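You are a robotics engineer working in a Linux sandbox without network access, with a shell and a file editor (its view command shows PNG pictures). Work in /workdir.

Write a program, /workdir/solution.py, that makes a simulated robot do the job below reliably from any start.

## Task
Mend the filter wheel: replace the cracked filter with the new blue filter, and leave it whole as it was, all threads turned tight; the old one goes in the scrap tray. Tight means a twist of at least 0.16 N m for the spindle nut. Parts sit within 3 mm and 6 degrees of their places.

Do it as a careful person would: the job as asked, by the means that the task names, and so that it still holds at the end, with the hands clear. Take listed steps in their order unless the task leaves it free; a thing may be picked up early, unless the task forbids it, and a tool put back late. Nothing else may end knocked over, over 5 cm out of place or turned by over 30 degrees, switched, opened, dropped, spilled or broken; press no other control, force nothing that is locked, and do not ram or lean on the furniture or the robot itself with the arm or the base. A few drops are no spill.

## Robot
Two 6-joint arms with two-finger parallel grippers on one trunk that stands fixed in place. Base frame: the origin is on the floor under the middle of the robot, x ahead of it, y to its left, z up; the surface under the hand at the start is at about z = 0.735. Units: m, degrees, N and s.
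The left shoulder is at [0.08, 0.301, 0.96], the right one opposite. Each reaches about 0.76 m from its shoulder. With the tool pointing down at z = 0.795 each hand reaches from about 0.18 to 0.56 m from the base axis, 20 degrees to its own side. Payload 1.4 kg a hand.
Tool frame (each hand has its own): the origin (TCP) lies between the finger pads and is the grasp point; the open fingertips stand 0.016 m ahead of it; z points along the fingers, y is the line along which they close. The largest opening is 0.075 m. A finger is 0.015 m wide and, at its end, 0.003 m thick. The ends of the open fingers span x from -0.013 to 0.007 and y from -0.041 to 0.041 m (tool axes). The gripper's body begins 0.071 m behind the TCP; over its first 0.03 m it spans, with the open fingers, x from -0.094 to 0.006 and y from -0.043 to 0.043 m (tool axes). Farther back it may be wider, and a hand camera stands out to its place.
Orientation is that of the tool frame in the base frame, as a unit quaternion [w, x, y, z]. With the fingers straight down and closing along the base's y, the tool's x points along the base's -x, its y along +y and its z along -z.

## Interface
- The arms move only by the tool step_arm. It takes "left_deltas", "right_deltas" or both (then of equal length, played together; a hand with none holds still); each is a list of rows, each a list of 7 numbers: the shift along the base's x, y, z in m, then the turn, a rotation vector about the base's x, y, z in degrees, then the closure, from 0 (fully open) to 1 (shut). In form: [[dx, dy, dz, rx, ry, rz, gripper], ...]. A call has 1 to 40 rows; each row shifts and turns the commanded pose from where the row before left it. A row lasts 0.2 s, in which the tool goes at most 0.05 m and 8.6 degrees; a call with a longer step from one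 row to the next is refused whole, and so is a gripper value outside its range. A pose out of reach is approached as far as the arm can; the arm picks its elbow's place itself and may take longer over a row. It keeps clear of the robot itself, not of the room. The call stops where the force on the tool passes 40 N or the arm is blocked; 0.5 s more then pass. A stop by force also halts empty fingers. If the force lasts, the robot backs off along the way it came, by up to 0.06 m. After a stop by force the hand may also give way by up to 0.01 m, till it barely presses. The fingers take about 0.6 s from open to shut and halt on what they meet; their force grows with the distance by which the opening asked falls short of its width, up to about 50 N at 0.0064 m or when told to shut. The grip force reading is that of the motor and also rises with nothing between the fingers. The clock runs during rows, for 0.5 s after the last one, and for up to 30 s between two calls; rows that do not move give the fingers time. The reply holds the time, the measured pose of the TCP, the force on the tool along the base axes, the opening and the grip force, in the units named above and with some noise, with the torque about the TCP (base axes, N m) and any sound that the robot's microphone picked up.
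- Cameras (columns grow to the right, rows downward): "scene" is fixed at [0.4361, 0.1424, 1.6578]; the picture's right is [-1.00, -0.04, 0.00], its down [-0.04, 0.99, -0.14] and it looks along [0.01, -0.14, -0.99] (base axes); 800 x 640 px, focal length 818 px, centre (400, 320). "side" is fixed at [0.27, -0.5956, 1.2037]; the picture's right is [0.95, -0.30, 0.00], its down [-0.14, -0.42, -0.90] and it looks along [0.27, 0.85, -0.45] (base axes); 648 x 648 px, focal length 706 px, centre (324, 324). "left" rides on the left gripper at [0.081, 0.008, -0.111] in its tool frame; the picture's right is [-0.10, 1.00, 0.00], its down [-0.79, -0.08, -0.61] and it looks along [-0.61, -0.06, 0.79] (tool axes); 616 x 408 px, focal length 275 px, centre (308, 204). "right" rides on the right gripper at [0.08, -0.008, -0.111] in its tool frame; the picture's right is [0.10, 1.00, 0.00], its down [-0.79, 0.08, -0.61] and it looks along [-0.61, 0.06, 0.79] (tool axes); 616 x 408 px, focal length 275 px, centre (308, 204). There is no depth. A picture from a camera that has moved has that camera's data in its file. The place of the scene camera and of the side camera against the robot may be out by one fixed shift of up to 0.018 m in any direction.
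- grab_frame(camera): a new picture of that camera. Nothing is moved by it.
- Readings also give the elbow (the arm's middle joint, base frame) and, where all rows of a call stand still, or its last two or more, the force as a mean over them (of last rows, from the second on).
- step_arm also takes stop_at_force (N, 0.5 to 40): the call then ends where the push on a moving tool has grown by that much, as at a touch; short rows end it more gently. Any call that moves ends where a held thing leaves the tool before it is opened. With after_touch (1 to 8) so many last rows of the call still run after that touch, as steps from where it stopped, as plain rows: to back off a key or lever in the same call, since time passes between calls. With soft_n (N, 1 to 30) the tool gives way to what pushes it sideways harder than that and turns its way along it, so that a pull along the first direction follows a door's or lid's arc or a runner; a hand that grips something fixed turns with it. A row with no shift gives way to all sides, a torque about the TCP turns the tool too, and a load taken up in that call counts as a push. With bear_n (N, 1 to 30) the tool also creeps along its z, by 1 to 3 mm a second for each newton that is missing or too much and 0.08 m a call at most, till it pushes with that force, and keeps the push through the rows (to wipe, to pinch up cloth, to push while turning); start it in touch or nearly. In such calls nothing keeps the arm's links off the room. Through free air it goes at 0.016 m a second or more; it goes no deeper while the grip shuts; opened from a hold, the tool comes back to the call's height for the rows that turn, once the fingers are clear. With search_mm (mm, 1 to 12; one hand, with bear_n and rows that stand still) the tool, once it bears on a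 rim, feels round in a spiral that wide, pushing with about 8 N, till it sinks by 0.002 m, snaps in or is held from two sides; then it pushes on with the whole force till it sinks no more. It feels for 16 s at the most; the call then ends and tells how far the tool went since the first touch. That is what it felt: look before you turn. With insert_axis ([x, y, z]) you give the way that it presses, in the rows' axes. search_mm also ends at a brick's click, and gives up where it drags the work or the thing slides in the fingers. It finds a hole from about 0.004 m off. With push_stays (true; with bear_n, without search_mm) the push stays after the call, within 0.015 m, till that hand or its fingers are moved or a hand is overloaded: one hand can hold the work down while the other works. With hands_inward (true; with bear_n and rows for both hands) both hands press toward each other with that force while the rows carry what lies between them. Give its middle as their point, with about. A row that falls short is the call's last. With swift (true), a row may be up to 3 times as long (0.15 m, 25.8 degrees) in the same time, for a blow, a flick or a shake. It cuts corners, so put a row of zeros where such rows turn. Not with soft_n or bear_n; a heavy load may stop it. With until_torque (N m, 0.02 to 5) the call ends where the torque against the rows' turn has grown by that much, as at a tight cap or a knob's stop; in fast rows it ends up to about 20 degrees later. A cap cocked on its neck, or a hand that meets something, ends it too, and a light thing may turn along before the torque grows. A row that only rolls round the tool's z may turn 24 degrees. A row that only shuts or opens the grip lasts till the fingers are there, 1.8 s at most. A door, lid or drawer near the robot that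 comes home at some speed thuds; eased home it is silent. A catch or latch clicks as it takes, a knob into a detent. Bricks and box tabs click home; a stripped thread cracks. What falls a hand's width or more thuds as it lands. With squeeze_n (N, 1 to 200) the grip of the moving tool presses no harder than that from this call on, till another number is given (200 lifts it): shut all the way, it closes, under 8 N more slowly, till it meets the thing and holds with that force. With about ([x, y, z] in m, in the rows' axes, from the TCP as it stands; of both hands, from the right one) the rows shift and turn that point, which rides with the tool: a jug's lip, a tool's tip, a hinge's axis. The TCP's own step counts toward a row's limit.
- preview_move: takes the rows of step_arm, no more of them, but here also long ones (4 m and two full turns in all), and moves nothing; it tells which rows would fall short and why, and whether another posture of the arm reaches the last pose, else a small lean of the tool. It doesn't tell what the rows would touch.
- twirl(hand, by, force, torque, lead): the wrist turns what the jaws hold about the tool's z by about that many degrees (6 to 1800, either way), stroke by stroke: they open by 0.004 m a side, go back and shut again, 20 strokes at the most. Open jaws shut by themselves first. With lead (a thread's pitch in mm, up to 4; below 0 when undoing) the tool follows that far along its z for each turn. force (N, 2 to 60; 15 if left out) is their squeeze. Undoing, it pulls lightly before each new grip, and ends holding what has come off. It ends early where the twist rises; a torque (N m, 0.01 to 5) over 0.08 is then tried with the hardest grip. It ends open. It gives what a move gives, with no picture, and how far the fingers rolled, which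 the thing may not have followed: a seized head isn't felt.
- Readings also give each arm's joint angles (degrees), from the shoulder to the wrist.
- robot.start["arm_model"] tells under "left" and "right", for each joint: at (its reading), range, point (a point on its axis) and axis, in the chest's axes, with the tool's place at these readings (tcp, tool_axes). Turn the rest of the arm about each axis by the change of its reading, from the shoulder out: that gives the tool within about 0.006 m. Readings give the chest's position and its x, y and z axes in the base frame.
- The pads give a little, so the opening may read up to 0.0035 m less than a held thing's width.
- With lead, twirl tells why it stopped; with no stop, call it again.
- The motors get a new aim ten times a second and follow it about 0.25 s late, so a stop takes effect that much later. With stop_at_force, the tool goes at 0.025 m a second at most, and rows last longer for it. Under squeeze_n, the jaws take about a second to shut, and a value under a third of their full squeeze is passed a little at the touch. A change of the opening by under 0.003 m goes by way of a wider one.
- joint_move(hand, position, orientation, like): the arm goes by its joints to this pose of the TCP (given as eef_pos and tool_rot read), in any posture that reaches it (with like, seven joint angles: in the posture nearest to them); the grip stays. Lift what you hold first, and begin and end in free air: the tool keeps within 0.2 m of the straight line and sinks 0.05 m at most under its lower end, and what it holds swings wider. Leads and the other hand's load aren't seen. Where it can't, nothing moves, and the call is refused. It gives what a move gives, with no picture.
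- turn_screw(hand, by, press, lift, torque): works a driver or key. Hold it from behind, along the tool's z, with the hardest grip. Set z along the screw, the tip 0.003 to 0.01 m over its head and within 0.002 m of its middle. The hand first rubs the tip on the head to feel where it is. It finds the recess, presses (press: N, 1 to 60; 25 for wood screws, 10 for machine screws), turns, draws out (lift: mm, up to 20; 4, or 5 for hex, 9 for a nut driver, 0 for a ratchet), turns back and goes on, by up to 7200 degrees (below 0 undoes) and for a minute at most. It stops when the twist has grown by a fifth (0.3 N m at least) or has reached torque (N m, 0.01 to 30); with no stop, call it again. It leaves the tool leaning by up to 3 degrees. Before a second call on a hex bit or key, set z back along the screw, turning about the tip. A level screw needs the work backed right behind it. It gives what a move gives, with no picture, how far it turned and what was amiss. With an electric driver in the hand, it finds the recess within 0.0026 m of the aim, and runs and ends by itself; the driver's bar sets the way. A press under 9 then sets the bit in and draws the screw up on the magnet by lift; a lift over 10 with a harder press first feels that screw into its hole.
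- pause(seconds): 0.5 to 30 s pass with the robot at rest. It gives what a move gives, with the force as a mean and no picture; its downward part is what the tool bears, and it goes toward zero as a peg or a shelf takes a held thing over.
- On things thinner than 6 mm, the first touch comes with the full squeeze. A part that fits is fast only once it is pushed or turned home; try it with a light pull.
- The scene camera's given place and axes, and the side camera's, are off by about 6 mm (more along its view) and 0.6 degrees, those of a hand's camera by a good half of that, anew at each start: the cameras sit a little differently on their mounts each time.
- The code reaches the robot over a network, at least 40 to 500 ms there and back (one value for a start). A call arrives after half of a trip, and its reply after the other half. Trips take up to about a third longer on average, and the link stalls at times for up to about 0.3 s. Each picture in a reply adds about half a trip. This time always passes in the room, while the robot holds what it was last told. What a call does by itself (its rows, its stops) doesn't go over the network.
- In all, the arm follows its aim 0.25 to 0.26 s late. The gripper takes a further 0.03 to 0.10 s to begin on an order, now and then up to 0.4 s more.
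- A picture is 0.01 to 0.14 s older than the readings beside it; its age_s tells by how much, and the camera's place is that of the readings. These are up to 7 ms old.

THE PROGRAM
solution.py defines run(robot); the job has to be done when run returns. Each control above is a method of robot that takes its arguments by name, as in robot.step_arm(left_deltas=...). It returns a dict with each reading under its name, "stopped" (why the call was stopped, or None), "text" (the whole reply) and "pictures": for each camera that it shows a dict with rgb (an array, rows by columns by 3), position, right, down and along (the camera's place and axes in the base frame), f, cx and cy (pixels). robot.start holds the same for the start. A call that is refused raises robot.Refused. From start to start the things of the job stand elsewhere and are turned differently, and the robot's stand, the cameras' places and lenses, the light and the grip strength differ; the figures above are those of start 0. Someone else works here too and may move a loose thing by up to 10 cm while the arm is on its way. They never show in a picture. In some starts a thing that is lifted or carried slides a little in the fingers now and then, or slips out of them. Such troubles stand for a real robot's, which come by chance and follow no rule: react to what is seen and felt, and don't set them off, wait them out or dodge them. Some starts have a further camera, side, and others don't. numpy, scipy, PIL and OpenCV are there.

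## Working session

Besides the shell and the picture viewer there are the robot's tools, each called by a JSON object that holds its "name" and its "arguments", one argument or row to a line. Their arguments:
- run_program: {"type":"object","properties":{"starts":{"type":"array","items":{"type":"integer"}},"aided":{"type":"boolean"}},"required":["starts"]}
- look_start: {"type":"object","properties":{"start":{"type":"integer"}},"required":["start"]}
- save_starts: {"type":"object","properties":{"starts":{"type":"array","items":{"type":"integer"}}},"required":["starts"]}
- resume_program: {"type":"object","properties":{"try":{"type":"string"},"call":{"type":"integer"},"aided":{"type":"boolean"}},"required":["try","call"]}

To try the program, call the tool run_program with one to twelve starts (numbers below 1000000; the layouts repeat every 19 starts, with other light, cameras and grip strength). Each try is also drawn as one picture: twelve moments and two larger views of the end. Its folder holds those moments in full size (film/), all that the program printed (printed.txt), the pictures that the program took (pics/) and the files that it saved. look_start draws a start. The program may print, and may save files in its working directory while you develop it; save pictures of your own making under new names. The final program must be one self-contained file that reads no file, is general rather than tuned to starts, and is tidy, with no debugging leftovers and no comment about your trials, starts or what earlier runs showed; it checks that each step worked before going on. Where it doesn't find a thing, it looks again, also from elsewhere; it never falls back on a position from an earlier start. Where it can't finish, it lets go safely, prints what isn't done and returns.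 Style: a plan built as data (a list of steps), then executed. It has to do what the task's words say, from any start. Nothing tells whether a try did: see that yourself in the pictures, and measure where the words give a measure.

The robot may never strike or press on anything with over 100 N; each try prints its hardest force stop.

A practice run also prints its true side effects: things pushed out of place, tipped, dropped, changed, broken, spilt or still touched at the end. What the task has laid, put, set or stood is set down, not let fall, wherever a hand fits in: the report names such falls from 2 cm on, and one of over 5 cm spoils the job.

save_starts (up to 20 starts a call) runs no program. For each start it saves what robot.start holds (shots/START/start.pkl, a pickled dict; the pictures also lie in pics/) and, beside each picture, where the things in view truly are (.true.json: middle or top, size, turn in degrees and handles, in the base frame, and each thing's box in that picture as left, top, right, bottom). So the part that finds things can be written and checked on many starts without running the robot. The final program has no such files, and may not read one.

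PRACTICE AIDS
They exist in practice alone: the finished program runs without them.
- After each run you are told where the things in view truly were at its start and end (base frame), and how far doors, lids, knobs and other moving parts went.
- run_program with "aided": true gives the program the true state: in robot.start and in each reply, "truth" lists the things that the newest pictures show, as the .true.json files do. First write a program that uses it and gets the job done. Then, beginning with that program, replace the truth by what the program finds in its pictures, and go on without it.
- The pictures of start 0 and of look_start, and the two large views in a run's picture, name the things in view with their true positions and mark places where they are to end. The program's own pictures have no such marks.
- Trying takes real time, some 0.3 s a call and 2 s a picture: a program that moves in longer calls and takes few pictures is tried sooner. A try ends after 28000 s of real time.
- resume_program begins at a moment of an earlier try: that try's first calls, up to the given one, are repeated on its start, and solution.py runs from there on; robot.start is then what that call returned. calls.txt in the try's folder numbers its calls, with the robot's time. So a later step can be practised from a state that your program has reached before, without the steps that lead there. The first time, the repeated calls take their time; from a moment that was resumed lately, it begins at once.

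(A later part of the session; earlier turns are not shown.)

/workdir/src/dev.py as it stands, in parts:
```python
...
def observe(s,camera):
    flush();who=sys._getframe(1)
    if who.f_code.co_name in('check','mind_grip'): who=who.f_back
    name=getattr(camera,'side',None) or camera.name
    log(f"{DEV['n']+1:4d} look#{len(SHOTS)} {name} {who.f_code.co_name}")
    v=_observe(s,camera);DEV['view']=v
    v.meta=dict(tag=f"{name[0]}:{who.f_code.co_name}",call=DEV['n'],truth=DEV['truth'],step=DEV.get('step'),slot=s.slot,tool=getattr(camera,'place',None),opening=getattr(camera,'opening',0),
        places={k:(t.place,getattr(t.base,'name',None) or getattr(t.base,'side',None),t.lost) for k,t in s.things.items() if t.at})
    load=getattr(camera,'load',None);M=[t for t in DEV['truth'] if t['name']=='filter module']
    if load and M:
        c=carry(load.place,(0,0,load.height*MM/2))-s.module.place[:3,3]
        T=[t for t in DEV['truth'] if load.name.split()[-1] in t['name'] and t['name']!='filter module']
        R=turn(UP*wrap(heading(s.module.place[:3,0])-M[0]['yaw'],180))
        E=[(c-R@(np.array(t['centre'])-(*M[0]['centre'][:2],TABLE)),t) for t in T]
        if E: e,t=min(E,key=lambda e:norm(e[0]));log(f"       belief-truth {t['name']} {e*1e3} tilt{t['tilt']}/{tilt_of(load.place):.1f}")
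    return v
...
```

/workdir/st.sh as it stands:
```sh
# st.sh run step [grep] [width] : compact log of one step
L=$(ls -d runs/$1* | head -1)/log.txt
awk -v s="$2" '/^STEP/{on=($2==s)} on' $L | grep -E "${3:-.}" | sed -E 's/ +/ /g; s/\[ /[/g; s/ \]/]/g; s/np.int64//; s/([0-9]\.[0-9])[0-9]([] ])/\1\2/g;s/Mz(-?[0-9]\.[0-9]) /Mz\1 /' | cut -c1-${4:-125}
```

```bash
cd /workdir && for r in 0 7; do for s in 7 8 9 10 11; do echo "=== $r/$s"; sh st.sh 021_start$r $s "jiggle|belief|let_go|insert|mind_grip" 115 | tail -n +1 | awk '{print}' | sed 's/fit mind_grip/fit/; s/belief-truth/b-t/' | paste -sd' ' | fold -w 2400 | head -1 | cut -c1-1500; done; done
```

```text
=== 0/7
 b-t blue filter [1.0 -0.3 0.0] tilt0/0.1  fit share0.8 n50 d[-0.0 0.2 0.0] turn[-0.0 -0.1 0.]  b-t blue filter [0.8 -0.2 0.7] tilt0/0.0  fit share0.8 n47 d[-0.0 -0.2 -0.0] turn[-0.1 -0.0 0.]  b-t blue filter [0.4 -0.3 0.1] tilt0/0.1  fit share0.7 n46 d[-0.1 -0.2 0.1] turn[-0.1 -0.0 0.]  b-t blue filter [-0.1 -0.2 1.3] tilt0/0.4  fit share0.8 n51 d[-0.2 0.3 0.1] turn[-0.0 0.0 -0.]  b-t blue filter [-0.5 -0.0 0.7] tilt1/0.3  fit share0.8 n47 d[-0.1 0. 0.0] turn[-0. 0.0 0.]  b-t blue filter [-0.2 0.5 1.3] tilt1/0.6  fit share0.7 n25 d[-0.0 -0.0 0.0] turn[-0. 0.0 0.]  416 t554 l insert n2 cmd[-0.0 0.0 6.9] got[0.3 0.3 4.5] at[-44.1 2.6 62.1] y-20 l23 F[0.5 0.2 -1.8] Mz-0.0 w23.6  b-t blue filter [-2.4 1.5 2.7] tilt1/3.1  fit share0.6 n37 d[-0.4 0.2 0.1] turn[0.1 0.1 -0.0]  b-t blue filter [-5.3 2.7 4.2] tilt1/1.1  fit share0.6 n40 d[-0.1 -0.1 0.0] turn[-0.0 -0.0 0.]  b-t blue filter [-5.5 2.7 4.5] tilt0/1.4  fit share0.5 n30 d[0.2 -0.0 -0.1] turn[-0.0 0.0 0.]  b-t blue filter [-4.3 1.9 7.5] tilt8/0.9  fit share0.5 n32 d[-0.5 0.1 -0.1] turn[0.1 -0.0 -0.0]  b-t blue filter [-4.8 2.1 7.1] tilt8/0.9  fit share0.6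 n34 d[-0.0 0.0 0.0] turn[0.1 0.0 -0.0]  b-t blue filter [-4.9 2.1 7.1] tilt7/1.0  fit share0.6 n36 d[0.0 0.0 0.0] turn[0.0 0.0 -0.0]  433 t574 l jiggle n39 cmd[0.0 -0. -2.5] got[-0.2 -0.3 -0.9] at[-42.6 1.8 54.6] y-20 l17 F[-6.8 3.8 24.7] Mz-0.1 w2  434 t575 l jiggle n1 cmd[-0.0 0. 1.6] got[0.2 0.2 0.5] at[-42.4 2.0 55.1] y-20 l17 F[-11.3 4.2 20.1] Mz-0.1 w23.7  b-t blue fi
=== 0/8
 b-t baffle ring [0.2 0.1 -0.6] tilt0/0.4  fit share0.8 n34 d[0.0 -0.0 0.0] turn[0.0 0. 0.]  b-t baffle ring [0.8 0.1 -0.5] tilt1/0.2  fit share0.8 n32 d[0.2 0.0 -0.0] turn[0.0 0.0 0.]  b-t baffle ring [1.2 0.4 -0.4] tilt1/0.3  fit share0.7 n29 d[-0.0 -0. -0.1] turn[0.0 0.0 0.]  b-t baffle ring [1.3 0.5 -0.6] tilt1/0.0  fit share0.8 n33 d[0.0 -0.0 -0.0] turn[0.0 0.0 -0.]  b-t baffle ring [0.4 0.2 -0.3] tilt1/0.1  fit share0.7 n30 d[-0. 0.0 -0.] turn[0.0 0.0 -0.]  526 t688 l let_go n6 cmd[-0.0 0.0 34.9] got[-1.0 -0.9 30.9] at[-46.4 2.7 94.0] y-0 l10 F[-0.7 0. -1.4] Mz-0.0 w40.
=== 0/9
 b-t wheel cover [0.5 0.8 0.5] tilt0/0.4  fit share0.8 n279 d[-0.0 0.0 0.0] turn[-0.0 -0.0 -0.0]  b-t wheel cover [0.4 0.0 0.8] tilt0/0.1  fit share0.8 n275 d[-0. -0. 0.0] turn[-0.0 -0.0 -0.]  b-t wheel cover [-0.0 0.4 0.4] tilt0/0.1  fit share0.8 n281 d[-0.0 -0.0 0.] turn[-0. 0.0 0.]  b-t wheel cover [0.4 0.4 1.0] tilt0/0.1  fit share0.8 n278 d[-0.0 0. 0.0] turn[0.0 0.0 0.0]  b-t wheel cover [0.3 0.4 1.0] tilt0/0.1  fit share0.8 n273 d[0. -0. -0.] turn[-0. 0.0 -0.]  b-t wheel cover [0.3 0.1 0.9] tilt0/0.1  fit share0.8 n270 d[-0.0 0.0 0.] turn[0. -0. 0.0]  568 t736 l jiggle n39 cmd[0. -0. -2.5] got[0.2 -0.7 -4.4] at[-0.5 -0.2 106.9] y-0 l10 F[-4.5 0.9 -2.6] Mz-0.0 w37.  569 t736 l jiggle n1 cmd[0. 0. 0.] got[0.1 -0.1 0.2] at[-0.4 -0.3 107.1] y-0 l10 F[-0.1 -1.2 -1.9] Mz0.0 w37.3  b-t wheel cover [0.6 -0.0 0.4] tilt0/0.3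  fit share0.9 n131 d[0.1 -0.0 -0.0] turn[-0.0 -0.2 -0.]  588 t754 l let_go n6 cmd[-0.0 0.0 34.9] got[-0.3 -0.5 34.1] at[-0.9 -0.3 113.4] y-0 l10 F[0.4 -1.5 -2.5] Mz0.0 w54
=== 0/10
 b-t belt pulley [0.7 0.4 0.3] tilt1/0.3  fit share0.9 n83 d[-0.0 -0.0 0.0] turn[0.0 0.0 0.]  b-t belt pulley [1.1 0.3 -0.4] tilt0/0.0  fit share0.9 n82 d[-0.0 0. 0.] turn[0.0 0.0 -0.]  b-t belt pulley [1.0 0.4 0.0] tilt0/0.1  fit share0.9 n83 d[-0.0 0.0 -0.] turn[0.0 0.0 -0.]  b-t belt pulley [0.9 0.7 -0.2] tilt0/0.1  fit share0.9 n80 d[-0.0 0. -0.] turn[0.0 0.0 -0.]  b-t belt pulley [1.3 0.4 -0.2] tilt1/0.1  fit share0.8 n65 d[-0. 0.0 0.0] turn[0.0 -0.0 -0.]  632 t796 l let_go n6 cmd[-0.0 0.0 34.9] got[-1.3 0.5 30.3] at[-1.0 0.8 125.3] y-10 l11 F[1.1 0.2 -0.4] Mz-0.0 w62.
=== 0/11
 b-t spindle nut [1.2 -0.2 0.1] tilt0/0.4  fit share0.8 n56 d[-0.0 -0. -0.0] turn[0.0 0.1 -0.]  b-t spindle nut [0.7 0.2 0.2] tilt1/0.2  fit share0.9 n57 d[-0.1 0.0 0.1] turn[0. 0.0 0.]  b-t spindle nut [1.4 0.2 0.2] tilt1/0.4  fit share0.8 n51 d[-0.1 0.0 0.1] turn[0. 0.0 0.]  b-t spindle nut [0.1 0.6 0.1] tilt1/0.1  fit share0.8 n54 d[-0.0 0.0 0.0] turn[0.0 0.0 0.]  b-t spindle nut [0.2 0.6 0.2] tilt1/0.1  fit share0.8 n54 d[-0.0 0.0 0.0] turn[0.0 0. 0.]  b-t spindle nut [0.8 -0.1 0.0] tilt0/0.2  fit share0.8 n55 d[-0.0 0.0 -0.0] turn[0.0 0.0 -0.]  b-t spindle nut [0.2 -0.0 0.6] tilt0/0.1  fit share1.0 n63 d[0.0 -0.0 -0.1] turn[-0.0 0.1 -0.]  672 t833 l let_go n6 cmd[-0.0 0.0 34.9] got[0.3 0.1 32.1] at[-0.1 0.0 149.2] y0 l10 F[0.2 -0.4 -1.3] Mz0.0 w39.7
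=== 7/7
 b-t blue filter [0.1 -2.1 -0.8] tilt1/0.2  fit share0.7 n42 d[-0.1 -0.0 -0.0] turn[0.1 0.0 0.]  b-t blue filter [-0.8 -1.2 0.2] tilt5/0.3  fit share0.8 n47 d[0.0 -0.0 0.] turn[0.0 -0.0 -0.]  b-t blue filter [-0.9 -0.4 -0.0] tilt5/0.2  fit share0.8 n47 d[-0.1 -0.1 -0.0] turn[0.0 0.0 -0.]  b-t blue filter [-1.2 -1.3 0.7] tilt5/0.2  fit share0.7 n42 d[0.0 -0.0 -0.0] turn[0.0 0.0 -0.]  b-t blue filter [-1.1 -1.4 0.5] tilt5/0.2  fit share0.7 n43 d[0.0 0.0 0.0] turn[0.0 0.0 0.]  b-t blue filter [-0.5 -1.3 0.0] tilt5/0.5  fit share0.7 n42 d[0.0 0.1 0.1] turn[0.0 -0.0 -0.]  b-t blue filter [-0.4 -0.3 0.2] tilt5/0.3  fit share0.8 n28 d[-0.0 -0.1 -0.0] turn[0.0 -0. 0.]  357 t508 l let_go n6 cmd[-0.0 0.0 35.] got[-0.1 -0.0 33.2] at[-19.0 -40.0 90.2] y-70 l15 F[0.7 -0.4 -1.2] Mz0.0 w3
=== 7/8
 b-t baffle ring [0.4 -1.0 1.2] tilt1/0.2  fit share0.7 n30 d[-1.2 0.3 -1.0] turn[0. -0.0 0.]  b-t baffle ring [0.4 -1.0 -1.4] tilt0/0.2  fit share0.8 n35 d[0.0 0.0 0.1] turn[0.0 0.0 0.]  b-t baffle ring [0.7 -1.1 -1.7] tilt0/0.2  fit share0.8 n35 d[-0.0 -0.0 0.0] turn[0. 0.0 0.]  b-t baffle ring [0.2 -1.2 -0.9] tilt0/0.4  fit share0.7 n33 d[-0.0 0.0 0.0] turn[0.0 0.0 -0.]  b-t baffle ring [0.6 -1.0 -1.0] tilt0/0.0  fit share0.8 n35 d[-0.0 0.0 0.1] turn[-0. 0.0 -0.]  b-t baffle ring [0.2 -0.8 -1.] tilt1/0.2  fit share0.7 n31 d[-0.1 0.1 0.1] turn[-0. -0.0 0.]  395 t551 l let_go n6 cmd[-0.1 0.0 34.9] got[0.3 0.3 31.1] at[-18.5 -39.8 94.8] y-10 l10 F[0.8 -0.3 -0.7] Mz0.0 w39
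=== 7/9
 b-t wheel cover [-0.7 -0.7 1.1] tilt1/0.4  fit share0.8 n261 d[-0.0 -0.0 -0.1] turn[-0.1 -0.1 -1.8]  b-t wheel cover [-0.9 -0.7 0.9] tilt0/0.1  fit share0.7 n236 d[0.0 0.0 -0.0] turn[-0.0 0.0 -0.0]  b-t wheel cover [-1.5 -0.8 0.0] tilt1/0.2  fit share0.7 n234 d[0.0 -0. 0.0] turn[0.0 -0.0 0.0]  b-t wheel cover [-0.9 -0.1 0.1] tilt0/0.2  fit share0.7 n239 d[-0.0 -0. -0.] turn[-0. 0.0 -0.0]  b-t wheel cover [-1.0 -0.8 0.2] tilt0/0.3  fit share0.7 n248 d[0.0 -0. 0.] turn[0. -0.0 0.0]  b-t wheel cover [-0.8 -0.4 0.3] tilt0/0.5  fit share0.7 n106 d[0.0 -0.0 0.1] turn[-0.0 -0.2 -0.]  450 t610 l let_go n6 cmd[-0.0 0.0 34.9] got[0.0 0.7 32.5] at[0.7 0.0 112.0] y12 l10 F[-0.4 0.3 -1.4] Mz0.0 w55.5
=== 7/10
 b-t belt pulley [-0.1 -0.7 0.0] tilt0/0.3  fit share0.9 n86 d[0.0 -0.0 -0.0] turn[0.0 0.1 -0.]  b-t belt pulley [0.1 -1.0 -0.4] tilt0/0.4  fit share0.9 n81 d[-0.1 -0.0 0.0] turn[0. 0.1 -0.]  b-t belt pulley [0.0 -0.9 -0.7] tilt0/0.1  fit share0.9 n82 d[-0.0 0. 0.0] turn[-0. 0.0 0.]  479 t649 l jiggle n39 cmd[0. -0. -2.5] got[-1. 0.3 -3.5] at[-0.6 0.3 115.5] y0 l10 F[4.6 -0.7 -1.] Mz-0.0 w43.4  480 t650 l jiggle n1 cmd[0. 0. 0.] got[0. 0.1 0.] at[-0.6 0.4 115.5] y0 l10 F[3.3 -1.8 0.2] Mz-0.0 w43.4  488 t666 l jiggle n39 cmd[0.0 -0. -2.5] got[-0.4 -0.8 -3.6] at[-0.7 -0.6 102.6] y0 l10 F[5.7 -0.5 0.] Mz0.0 w43.4  489 t666 l jiggle n1 cmd[0. 0. 0.] got[0.2 0.3 0.1] at[-0.5 -0.2 102.7] y0 l10 F[-1. 0. -0.9] Mz-0.0 w43.4  b-t belt pulley [0.0 -0.5 -0.4] tilt0/0.3  fit share0.8 n64 d[0.0 0.0 0.] turn[0.0 -0.0 -0.]  499 t677 l let_go n6 cmd[-0.0 0.0 34.9] got[-1.0 -0.3 32.3] at[0.1 -1.3 127.3] y0 l10 F[-0.7 0.1 -0.9] Mz0.0 w62.4
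=== 7/11
 b-t spindle nut [-0.5 -0.3 0.3] tilt1/0.2  fit share0.8 n55 d[-0.1 0.0 0.0] turn[-0.0 0.0 -0.]  b-t spindle nut [-0.1 -0.2 -0.4] tilt1/0.2  fit share0.9 n60 d[-0.0 -0.0 0.0] turn[-0.0 0.0 -0.]  b-t spindle nut [-0.2 0. -0.3] tilt1/0.2  fit share0.9 n61 d[-0.0 -0.0 0.0] turn[-0.0 0.0 -0.]  b-t spindle nut [-0.7 -0.3 0.1] tilt0/0.4  fit share0.9 n59 d[-0.0 -0.0 -0.0] turn[-0.0 0.0 0.]  b-t spindle nut [-0.0 0.2 0.5] tilt0/0.5  fit share0.9 n62 d[-0.0 -0.0 -0.] turn[-0.0 0.0 0.]  534 t716 l let_go n6 cmd[-0.0 0.0 34.9] got[-0.6 -0.5 32.2] at[-0.6 -1.0 148.1] y-0 l10 F[-6.3 0.9 -2.1] Mz0.0 w40
```

```bash
cd /workdir && sh st.sh 021_start0 7 "line_up n|feel|jiggle|belief|let_go|insert|choose|jaws" 130 | sed -n 1,36p; echo; sh st.sh 021_start7 7 "line_up n|feel|jiggle|belief|let_go|insert|choose|jaws|take_hold|pick" 130
```

```text
 choose new filter [0.5 0.0]->[0.4 0.2]: ('left', (-20), 25) 1.1s
 383 t520 l jaws n1 cmd[0. 0. 0.] got[0.3 0.2 0.1] at[-218.3 221.9 244.4] y0 l0 F[-0.2 0.1 0.3] Mz0.0 w33.6
 394 t534 l jaws n1 cmd[0. 0. 0.] got[1.1 0.5 -0.2] at[93.6 -157.1 27.1] y-20 l25 F[7.2 -3.5 0.9] Mz0.0 w23.6
 belief-truth blue filter [1.0 -0.3 0.0] tilt0/0.1
 401 t543 l line_up n4 cmd[3.2 0.1 -19.3] got[2.4 0.7 -21.1] at[-46.3 3.8 73.2] y-20 l25 F[-0.8 -0.8 0.9] Mz0.0 w23.6
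 belief-truth blue filter [0.8 -0.2 0.7] tilt0/0.0
 403 t544 l line_up n2 cmd[0.3 -0.3 -5.1] got[0.8 -0.8 -4.9] at[-44.9 3.0 68.1] y-20 l24 F[-3.5 1.3 0.7] Mz-0.0 w23.6
 belief-truth blue filter [0.4 -0.3 0.1] tilt0/0.1
 405 t546 l line_up n1 cmd[0.4 -0.6 -2.8] got[-0.1 -0.7 -2.9] at[-45.2 3.4 64.5] y-20 l24 F[-2.2 0.7 0.9] Mz-0.0 w23.6
 belief-truth blue filter [-0.1 -0.2 1.3] tilt0/0.4
 407 t547 l line_up n1 cmd[0.5 -1.0 -0.4] got[0.8 -1.1 -0.1] at[-44.1 3. 64.7] y-20 l23 F[-1.8 1. 1.3] Mz-0.0 w23.6
 belief-truth blue filter [-0.5 -0.0 0.7] tilt1/0.3
 409 t548 l feel n1 cmd[0.0 -0. -1.9] got[-0.5 -1.3 -1.8] at[-44.4 1.5 63.3] y-20 l24 F[-0.1 1. 1.2] Mz-0.0 w23.6
 410 t549 l feel n1 cmd[0.0 -0. -1.9] got[-0.3 0.9 -2.9] at[-44.7 2.4 60.4] y-20 l23 F[-4.3 2.5 1.] Mz0.0 w23.6
 411 t550 l feel n1 cmd[0.0 -0. -1.9] got[-0.1 0.3 -1.6] at[-44.8 2.7 58.8] y-20 l23 F[-0.8 0.4 0.5] Mz0.0 w23.6
 412 t551 l feel n1 cmd[0.0 -0. -1.9] got[0.1 -0.5 -1.1] at[-44.6 2.2 57.7] y-20 l23 F[-0.6 1. 3.3] Mz0.0 w23.6
 413 t552 l feel n1 cmd[0.0 -0. -1.9] got[-0. 0.5 -0.5] at[-44.6 2.7 57.2] y-20 l23 F[-2.1 0.5 7.3] Mz0.0 w23.6
 414 t552 l feel n1 cmd[-0.0 0. 2.5] got[0.1 -0.7 0.6] at[-44.5 2.0 57.8] y-20 l23 F[-1.8 0.8 3.2] Mz-0.0 w23.6
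 belief-truth blue filter [-0.2 0.5 1.3] tilt1/0.6
 416 t554 l insert n2 cmd[-0.0 0.0 6.9] got[0.3 0.3 4.5] at[-44.1 2.6 62.1] y-20 l23 F[0.5 0.2 -1.8] Mz-0.0 w23.6
 belief-truth blue filter [-2.4 1.5 2.7] tilt1/3.1
 418 t555 l line_up n2 cmd[4.9 -1.3 -2.3] got[-0.1 0.9 -1.1] at[-44.5 3.2 60.7] y-20 l25 F[-1. 0.7 2.7] Mz0.0 w23.6
 belief-truth blue filter [-5.3 2.7 4.2] tilt1/1.1
 420 t557 l line_up n2 cmd[5.5 -1.3 -1.6] got[0.1 -0.7 -3.5] at[-44.7 1.7 57.7] y-19 l25 F[-7.3 3.2 2.7] Mz-0.0 w23.6
 belief-truth blue filter [-5.5 2.7 4.5] tilt0/1.4
 422 t558 l line_up n2 cmd[5.6 -1.6 0.2] got[2.8 -1.2 1.1] at[-42.0 1.5 58.6] y-19 l17 F[-8. 3. 3.3] Mz-0.0 w23.7
 belief-truth blue filter [-4.3 1.9 7.5] tilt8/0.9
 424 t560 l line_up n1 cmd[3.8 -0.9 -1.7] got[0.1 -0.1 -0.9] at[-41.9 1.6 57.8] y-19 l17 F[-9.6 2. 11.5] Mz0.0 w23.7
 belief-truth blue filter [-4.8 2.1 7.1] tilt8/0.9
 426 t561 l line_up n1 cmd[3.9 -0.9 -1.5] got[-0. -0. -0.4] at[-42.1 1.7 58.2] y-19 l17 F[-8.6 2.9 13.7] Mz0.0 w23.7
 belief-truth blue filter [-4.9 2.1 7.1] tilt7/1.0
 428 t562 l line_up n1 cmd[3.9 -0.9 -1.5] got[-0.3 -0.1 -0.9] at[-42.4 1.6 57.6] y-19 l17 F[-9.1 2.2 16.5] Mz-0.0 w23.6
 429 t563 l feel n1 cmd[0.0 -0. -2.0] got[-0.1 0. -1.2] at[-42.5 1.6 56.4] y-19 l17 F[-7.8 3.8 19.6] Mz-0.0 w23.6
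 430 t564 l feel n1 cmd[0.0 -0. -2.0] got[-0.2 0.2 -0.7] at[-42.7 1.8 55.7] y-19 l17 F[-7.8 2.2 21.8] Mz0.0 w23.6
 431 t565 l feel n1 cmd[0.0 -0. -2.0] got[0.2 0.4 -0.7] at[-42.4 2.2 54.9] y-19 l17 F[-8.5 2.9 27.6] Mz0.0 w23.7
 432 t566 l feel n1 cmd[-0.0 0. 3.1] got[0.1 -0.1 0.6] at[-42.3 2.1 55.5] y-19 l17 F[-9.7 2.6 20.2] Mz-0.0 w23.7

 choose new filter [0.3 0.1]->[0.5 0.1]: ('left', (-70), 10) 1.3s
 321 t472 l jaws n1 cmd[0. 0. 0.] got[-0.2 -0.2 0.7] at[6.1 -231.4 61.5] y-20 l25 F[1.2 -0.8 -0.1] Mz-0.0 w33.6
 332 t483 l jaws n1 cmd[0. 0. 0.] got[0.5 0.1 0.4] at[-148.6 -98.9 25.0] y-70 l10 F[-1.8 0.8 1.] Mz0.0 w23.5
 333 look#81 left take_hold
 fit take_hold share0.7 n45 d[-0.0 -0.0 0.3] turn[0.6 0.2 -0.]
 334 t486 l pick n5 cmd[-0.0 0.0 20.] got[-1.1 -0.6 18.7] at[-149.7 -99.6 43.7] y-70 l10 F[1.9 -1. -2.6] Mz-0.0 w23.5
 belief-truth blue filter [0.1 -2.1 -0.8] tilt1/0.2
 338 t491 l line_up n4 cmd[0.0 -0.6 -18.3] got[0. -2.7 -19.3] at[-18.5 -41.8 73.] y-70 l15 F[1.9 -0.8 -0.3] Mz0.0 w23.5
 belief-truth blue filter [-0.8 -1.2 0.2] tilt5/0.3
 340 t493 l line_up n2 cmd[0.5 3.2 -5.4] got[0.7 3.9 -5.3] at[-18.5 -39.1 66.8] y-69 l15 F[2.1 -1.2 0.9] Mz-0.0 w23.5
 belief-truth blue filter [-0.9 -0.4 -0.0] tilt5/0.2
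 342 t494 l line_up n1 cmd[-0.1 -0.5 -2.9] got[-0.7 -0.8 -2.4] at[-19.1 -40.0 64.4] y-70 l15 F[-3.3 0.7 0.2] Mz-0.0 w23.5
 belief-truth blue filter [-1.2 -1.3 0.7] tilt5/0.2
 344 t495 l line_up n1 cmd[-0.0 -0.7 -0.6] got[-0.1 -0.9 -0.3] at[-18.6 -39.9 64.4] y-70 l15 F[-0.6 0.6 1.2] Mz0.0 w23.5
 belief-truth blue filter [-1.1 -1.4 0.5] tilt5/0.2
 346 t497 l line_up n1 cmd[-0.2 -0.7 -0.5] got[-0.3 -0.1 -1.3] at[-18.8 -39.2 63.2] y-70 l15 F[-3.8 1.1 0.7] Mz0.0 w23.5
 belief-truth blue filter [-0.5 -1.3 0.0] tilt5/0.5
 348 t498 l line_up n1 cmd[0.1 -0.9 0.9] got[0.1 -0.7 0.2] at[-18.6 -39.8 63.3] y-70 l15 F[5.9 -1.2 -1.5] Mz-0.0 w23.5
 349 t499 l feel n1 cmd[0. -0. -2.0] got[-0.8 0.1 -2.1] at[-19.4 -39.6 61.1] y-70 l15 F[3.4 -1.1 -0.9] Mz0.0 w23.5
 350 t500 l feel n1 cmd[0. -0. -2.0] got[1.0 0.0 -1.3] at[-18.3 -39.6 59.8] y-70 l15 F[-1.1 0.2 1.1] Mz-0.0 w23.5
 351 t501 l feel n1 cmd[0.0 -0. -2.0] got[-0.5 0.0 -2.] at[-18.8 -39.6 57.8] y-70 l15 F[0.2 -0.3 0.5] Mz-0.0 w23.5
 352 t502 l feel n1 cmd[0.0 -0. -2.0] got[-0. 0. -0.9] at[-18.8 -39.6 56.9] y-70 l15 F[3.2 -0.5 4.8] Mz-0.0 w23.5
 353 t503 l feel n1 cmd[0.0 -0. -2.0] got[-0. 0. -0.4] at[-18.8 -39.6 56.5] y-70 l15 F[4.7 0.4 7.2] Mz-0.0 w23.5
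 354 t504 l feel n1 cmd[-0.0 0. 3.3] got[0.2 0.1 0.8] at[-18.6 -39.5 57.3] y-70 l15 F[2.4 -1. 2.4] Mz0.0 w23.5
 belief-truth blue filter [-0.4 -0.3 0.2] tilt5/0.3
 356 t506 l jaws n1 cmd[0. 0. 0.] got[0. 0.1 -0.1] at[-18.9 -40.0 57.0] y-70 l15 F[0.7 -0.4 1.] Mz0.0 w33.5
 357 t508 l let_go n6 cmd[-0.0 0.0 35.] got[-0.1 -0.0 33.2] at[-19.0 -40.0 90.2] y-70 l15 F[0.7 -0.4 -1.2] Mz0.0 w33.5
```

```bash
cd /workdir && sh st.sh 021_start3 3 "." 150 | sed -n 1,70p | grep -v "near share"; sh st.sh 021_start6 1 . 150 | head -30
```

```text
STEP 3 set aside belt pulley call 225 real 669s
 choose belt pulley [0.5 0.2]->[0.3 0.4]: ('left', (10), 13) 0.7s
 226 t338 l jaws n1 cmd[0. 0. 0.] got[-0.1 -0.1 0.1] at[-172.4 154.1 55.4] y48 l10 F[-0.4 -0.1 -1.6] Mz0.0 w61.5
 227 t340 l travel n10 cmd[168.0 -156.7 96.2] got[172.1 -154.3 94.9] at[-0.2 -0.1 150.3] y10 l13 F[-8.3 1.7 -0.7] Mz-0.0 w61.5
 228 look#52 left close_in
 fit locate share0.9 n98 d[-0. -0.0 -0.5] turn[-0.0 0.2 -0.]
 229 t342 l close_in n4 cmd[-0.6 -0.6 -25.8] got[-0.7 0.4 -24.4] at[-1.0 0.8 126.6] y10 l13 F[0.9 -0.2 1.7] Mz0.0 w61.5
 230 look#53 left close_in
 fit locate share0.8 n87 d[0.1 -0. 0.] turn[0.1 0.2 -0.]
 231 t344 l close_in n2 cmd[-0.0 -1.2 -13.2] got[-0.9 -2.3 -12.9] at[-1.8 -1.2 113.6] y10 l13 F[5. -1.6 0.1] Mz-0.0 w61.5
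 232 look#54 left close_in
 fit locate share0.7 n81 d[0.1 -0.0 0.1] turn[0.1 0.3 0.]
 233 t346 l close_in n3 cmd[0.9 0.7 -10.2] got[0.2 1.5 -11.0] at[-1.7 0.6 101.7] y10 l13 F[1.5 -0.7 0.2] Mz-0.0 w61.5
 234 look#55 left close_in
 fit locate share0.8 n90 d[0.2 -0.0 0.] turn[0.0 0.8 0.]
 235 t347 l close_in n2 cmd[0.4 1.1 -7.0] got[1.1 1.5 -5.6] at[-0.3 0.2 96.9] y10 l13 F[0.2 -0.2 -0.3] Mz-0.0 w61.5
 236 look#56 left close_in
 fit locate share0.8 n88 d[0.2 -0.0 0.] turn[0.0 0.8 -0.]
 237 t348 l close_in n1 cmd[-0.6 -0.3 -1.5] got[-1.1 -0.4 -2.1] at[-1.4 -0.3 94.8] y10 l13 F[0.8 -0.8 0.2] Mz-0.0 w61.5
 238 look#57 left close_in
 fit locate share0.8 n91 d[0.1 -0.0 0.0] turn[-0.1 0.7 0.]
 239 t351 l jaws n1 cmd[0. 0. 0.] got[0.1 -0.1 -0.8] at[-1.2 0.2 93.7] y10 l13 F[4. -1.4 -0.5] Mz-0.0 w43.2
 240 look#58 left take_hold
 fit take_hold share0.9 n68 d[0.1 0.0 0.0] turn[-0.1 0.4 0.]
 241 t354 l pick n11 cmd[-0.0 0.0 47.0] got[-0.6 -0.1 46.2] at[-2.0 -0.2 139.7] y10 l13 F[2.4 -1.3 -2.2] Mz0.0 w43.2
PRINT set aside belt pulley: the belt pulley cannot be put there as it is held
 242 t356 l recover n5 cmd[-0.0 0.0 20.2] got[0.5 -0.0 20.4] at[-1.4 -0.2 160.2] y10 l13 F[-2.5 0.1 -1.4] Mz-0.0 w43.2
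PRINT set aside belt pulley: the belt pulley cannot be put there as it is held
PRINT set aside belt pulley: the belt pulley cannot be put there as it is held
PRINT recover: the belt pulley cannot be put there as it is held
PRINT recover: the belt pulley cannot be put there as it is held
PRINT recover: the belt pulley cannot be put there as it is held
 243 t360 l travel n14 cmd[-257.9 220.1 84.5] got[-261.1 213.4 84.9] at[-262.6 213.2 245.1] y0 l0 F[3.1 1.4 0.5] Mz0.0 w43.2
PRINT Not done from set aside belt pulley
STEP 1 unscrew spindle nut call 16 real 29s
 17 t28 l jaws n1 cmd[0. 0. 0.] got[-0. -0.0 0.3] at[-272.9 305.7 245.2] y0 l0 F[-0.2 0.8 0.1] Mz0.0 w39.6
 18 t32 l travel n17 cmd[268.1 -308.6 -79.9] got[271.7 -301.4 -78.2] at[-1.1 4.3 166.9] y-81 l29 F[-8.7 2.3 -1.5] Mz0.0 w39.6
 19 look#5 left close_in
 fit locate share0.9 n89 d[0.7 -0.7 1.3] turn[1.2 -0.1 0.]
 20 look#6 left close_in
 fit locate share0.9 n90 d[0.7 -0.7 1.3] turn[1.2 -0.0 0.]
PRINT unscrew spindle nut: the spindle nut is not where it was
 21 t34 l jaws n1 cmd[0. 0. 0.] got[0.1 -0.1 0.3] at[-1.0 4.2 167.2] y-81 l29 F[-5.1 1.5 -0.4] Mz0.0 w39.6
 22 t35 l travel n2 cmd[0.2 -2.8 -2.6] got[2.0 -3.9 -2.4] at[1.0 0.3 164.7] y-81 l19 F[-6.8 2.7 -2.5] Mz-0.0 w39.6
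 23 look#7 left close_in
 near share1.0 n64 d[1.4 -1.7 0.2] turn[-0.1 -0.1 -0.0]
 spindle nut NOT FOUND [0.0, 0.38, 0.25, 0.43, 0.42, 0.22, 0.3]
 24 look#8 left close_in
 near share1.0 n65 d[1. -0.3 0.2] turn[-0.1 -0.2 -0.0]
 spindle nut NOT FOUND [0.0, 0.41, 0.42, 0.29, 0.39, 0.38, 0.3]
PRINT unscrew spindle nut: the spindle nut is not where it was
 25 t36 l jaws n1 cmd[0. 0. 0.] got[-0.1 0.1 -0.0] at[-0.5 1.9 164.0] y-81 l19 F[-4.8 1.9 -0.9] Mz-0.0 w39.6
 26 t37 l travel n1 cmd[0.3 -0.2 1.3] got[-1.6 -0.0 -0.1] at[-2.2 1.8 163.9] y-81 l19 F[11.3 -3.1 1.5] Mz-0.0 w39.6
 27 look#9 left close_in
 near share0.9 n72 d[-0.4 -0.7 1.0] turn[-0.2 -0.0 -0.0]
 spindle nut NOT FOUND [0.0, 0.32, 0.34, 0.49, 0.47, 0.36, 0.3]
 28 look#10 left close_in
 near share0.9 n68 d[0.0 0. -0.0] turn[-0.1 -0.0 -0.0]
 spindle nut NOT FOUND [0.0, 0.33, 0.54, 0.54, 0.47, 0.48, 0.3]
PRINT unscrew spindle nut: the spindle nut is not where it was
 29 t42 l travel n17 cmd[-271.7 304.4 78.8] got[-271.2 302.9 82.3] at[-273.1 305.3 245.1] y0 l0 F[0.6 0.1 -2.] Mz-0.0 w39.6
PRINT Not done from unscrew spindle nut
```

```bash
cd /workdir && for r in 0 7; do sh st.sh 021_start$r 12 "tighten n1[0-9]|STOP" 260 | awk '{print}' | sed -E 's/cmd\[[^]]*\] //' | tail -7; done; sh st.sh 021_start0 12 . 130 | tail -24; sh st.sh 021_start0 1 "unscrew n1[0-9]" | sed -E 's/cmd\[[^]]*\] //' | head -4; grep -h "Mz" runs/021_start0/log.txt | grep -i "sound\|crack\|click\|thud" | cut -c1-250 | head
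```

```text
 802 t1026 l tighten n16 got[0.0 -1.9 -0.3] at[0.7 -1.3 112.8] y-73 l10 F[-5.3 2.9 0.2] Mz0.1 w24.4
 811 t1040 l tighten n16 got[0.9 -0.5 -0.3] at[0.4 0.1 111.5] y-73 l10 F[-1.6 -0.2 -0.4] Mz0.1 w24.4
 818 t1053 l tighten n16 got[1.1 1.4 -0.3] at[0.5 1.0 111.2] y-73 l10 F[-1. -0.3 1.7] Mz0.0 w24.6
 825 t1066 l tighten n16 got[0.3 -0.9 -0.6] at[0.3 -0.7 110.9] y-73 l11 F[3.1 -2. 4.5] Mz0.0 w24.6
 836 t1082 l tighten n16 got[0.6 0.0 -0.8] at[0.8 -0.6 110.1] y-73 l10 F[-7.3 1.7 1.2] Mz0.0 w24.4
 847 t1098 l tighten n16 got[1.2 2.4 -0.5] at[0.5 1.5 107.9] y-72 l10 F[-7.6 2.7 -1.1] Mz0.2 w24.7
 856 t1110 l tighten n16 got[0.2 0.0 -0.0] at[-0.3 -0.8 109.2] y40 l10 F[2.2 0. 1.] Mz-0.2 w24.5 STOP stopped in row 3 (left hand): the torque grew by the amount asked; the commanded pose is now the measured one | stopped in row 3 (left hand)
 640 t887 l tighten n16 got[0.7 1.4 -0.0] at[0.0 0.3 112.3] y-71 l11 F[1. -0.5 2.4] Mz0.0 w24.8
 647 t900 l tighten n16 got[0.2 2.8 -0.6] at[-0.5 1.4 110.0] y-71 l11 F[-7.9 1.4 -0.3] Mz0.0 w24.9
 656 t915 l tighten n16 got[1.0 1.6 -0.2] at[-0.0 1.2 109.7] y-71 l10 F[4.9 -0.4 0.7] Mz0.0 w24.8
 665 t930 l tighten n16 got[0.0 0.0 -0.1] at[-0.2 0.0 111.0] y-71 l10 F[9.2 -1.3 2.] Mz0.0 w24.5
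 672 t942 l tighten n16 got[0.4 0.4 0.1] at[0.2 -0.2 110.8] y-70 l11 F[8.7 -1.1 3.1] Mz0.0 w24.6
 683 t959 l tighten n16 got[0.2 1.6 -0.6] at[-0.3 1.3 108.5] y-71 l10 F[-8.2 2.9 0.2] Mz0.0 w24.9
 692 t974 l tighten n16 got[0.0 -0.8 0.1] at[1.0 -0.2 112.7] y-67 l10 F[-2.4 0.5 0.] Mz-0.2 w24.6 STOP stopped in row 16 (left hand): the torque grew by the amount asked; the commanded pose is now the measured one | stopped in row 16 (left 
 fit locate share0.9 n92 d[0.2 -0.0 0.0] turn[-0.3 0.6 0.]
 842 t1090 l strokes n1 cmd[-1.2 -1.6 -1.5] got[-1.0 -0.3 -0.5] at[-0.3 0.8 111.3] y47 l10 F[-0.4 0.8 0.2] Mz0.0 w39.6
 843 look#227 left strokes
 near share0.9 n95 d[-0.2 0.0 0.1] turn[-0.0 0.0 -0.0]
 fit locate share0.9 n94 d[0.1 0.0 -0.0] turn[-0.1 0.4 -0.]
 844 t1092 l strokes n1 cmd[-0.2 -1.2 -0.9] got[-1.2 -1.5 -2.8] at[-1.4 -0.8 108.4] y47 l10 F[-2.5 0.6 -1.1] Mz0.0 w39.6
 845 t1093 l jaws n1 cmd[0. 0. 0.] got[0.7 -0.2 0.2] at[-0.6 -1.0 108.6] y46 l10 F[-0.7 0.2 -0.1] Mz0.0 w24.8
 846 t1094 l tighten n1 cmd[-0. 0. -1.] got[0. 0.1 -0.1] at[-0.6 -0.9 108.5] y46 l10 F[1.7 0.8 0.1] Mz0.0 w24.8
 847 t1098 l tighten n16 cmd[1.1 2.6 -0.8] got[1.2 2.4 -0.5] at[0.5 1.5 107.9] y-72 l10 F[-7.6 2.7 -1.1] Mz0.2 w24.7
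 848 t1099 l jaws n1 cmd[0. 0. 0.] got[-0.2 -0.3 0.3] at[0.3 1.1 108.2] y-73 l10 F[-0.4 0.9 0.3] Mz0.0 w39.9
 849 t1103 l strokes n16 cmd[-2.5 -2.1 0.5] got[-3.3 -2.1 -1.3] at[-2.9 -1.0 106.9] y46 l10 F[-6.1 2.3 -0.3] Mz-0.0 w39.9
 850 look#228 left strokes
 near share0.9 n104 d[0.6 2.5 -0.4] turn[0.1 0. 0.4]
 fit locate share0.9 n91 d[0.0 0.0 -0.2] turn[-0.1 0.6 0.]
 851 t1104 l strokes n2 cmd[2.9 2.8 2.6] got[2.8 2.0 3.3] at[-0.6 -1.3 110.7] y46 l10 F[5.1 -1. -0.5] Mz-0.0 w39.9
 852 look#229 left strokes
 near share0.9 n99 d[0.2 -0.4 0.9] turn[-0.0 0.0 -0.0]
 fit locate share0.9 n89 d[0.1 0.1 -0.0] turn[-0.0 0.5 -0.]
 853 t1106 l strokes n1 cmd[0.3 0.3 0.1] got[0.3 0.7 -0.4] at[-0.5 -0.2 109.4] y46 l10 F[1.8 -0.2 0.6] Mz0.0 w39.9
 854 t1108 l jaws n1 cmd[0. 0. 0.] got[-0. -0.7 -0.2] at[-0.5 -0.9 109.2] y47 l10 F[-1.8 1.2 -0.3] Mz0.0 w24.5
 855 t1108 l tighten n1 cmd[-0. 0. -1.] got[0. 0.1 0.1] at[-0.5 -0.8 109.3] y47 l10 F[5.7 -1.5 2.8] Mz0.0 w24.5
 856 t1110 l tighten n16 cmd[1.0 2.4 -0.8] got[0.2 0.0 -0.0] at[-0.3 -0.8 109.2] y40 l10 F[2.2 0. 1.] Mz-0.2 w24.5 STOP stopped in
 857 t1111 l jaws n1 cmd[0. 0. 0.] got[0.2 -0.4 -0.5] at[-0.1 -1.3 108.6] y41 l10 F[1.5 -1.4 -1.] Mz-0.0 w39.4
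 858 t1112 l tighten n6 cmd[0.0 -0.0 39.9] got[-0.4 0.1 38.5] at[-0.5 -1.2 147.2] y41 l10 F[0.1 0.4 -1.2] Mz-0.0 w39.4
 31 t42 l unscrew n16 got[-0.4 -0.3 -0.1] at[-0.4 -0.3 110.5] y46 l10 F[5.8 -1.6 5.] Mz-0.0 w24.7
 39 t55 l unscrew n16 got[-0.2 0.2 0.6] at[0.3 0.8 111.8] y46 l11 F[7.9 -2.5 0.5] Mz-0.0 w24.6
 49 t69 l unscrew n16 got[-0.9 -4.1 0.3] at[-1.8 -2.4 110.2] y47 l10 F[-6.6 1.6 0.1] Mz-0.0 w25.0
 57 t83 l unscrew n16 got[-0.8 -1.9 0.7] at[-0.3 0.0 112.0] y46 l11 F[8.9 -1.2 -0.4] Mz-0.0 w24.7
```

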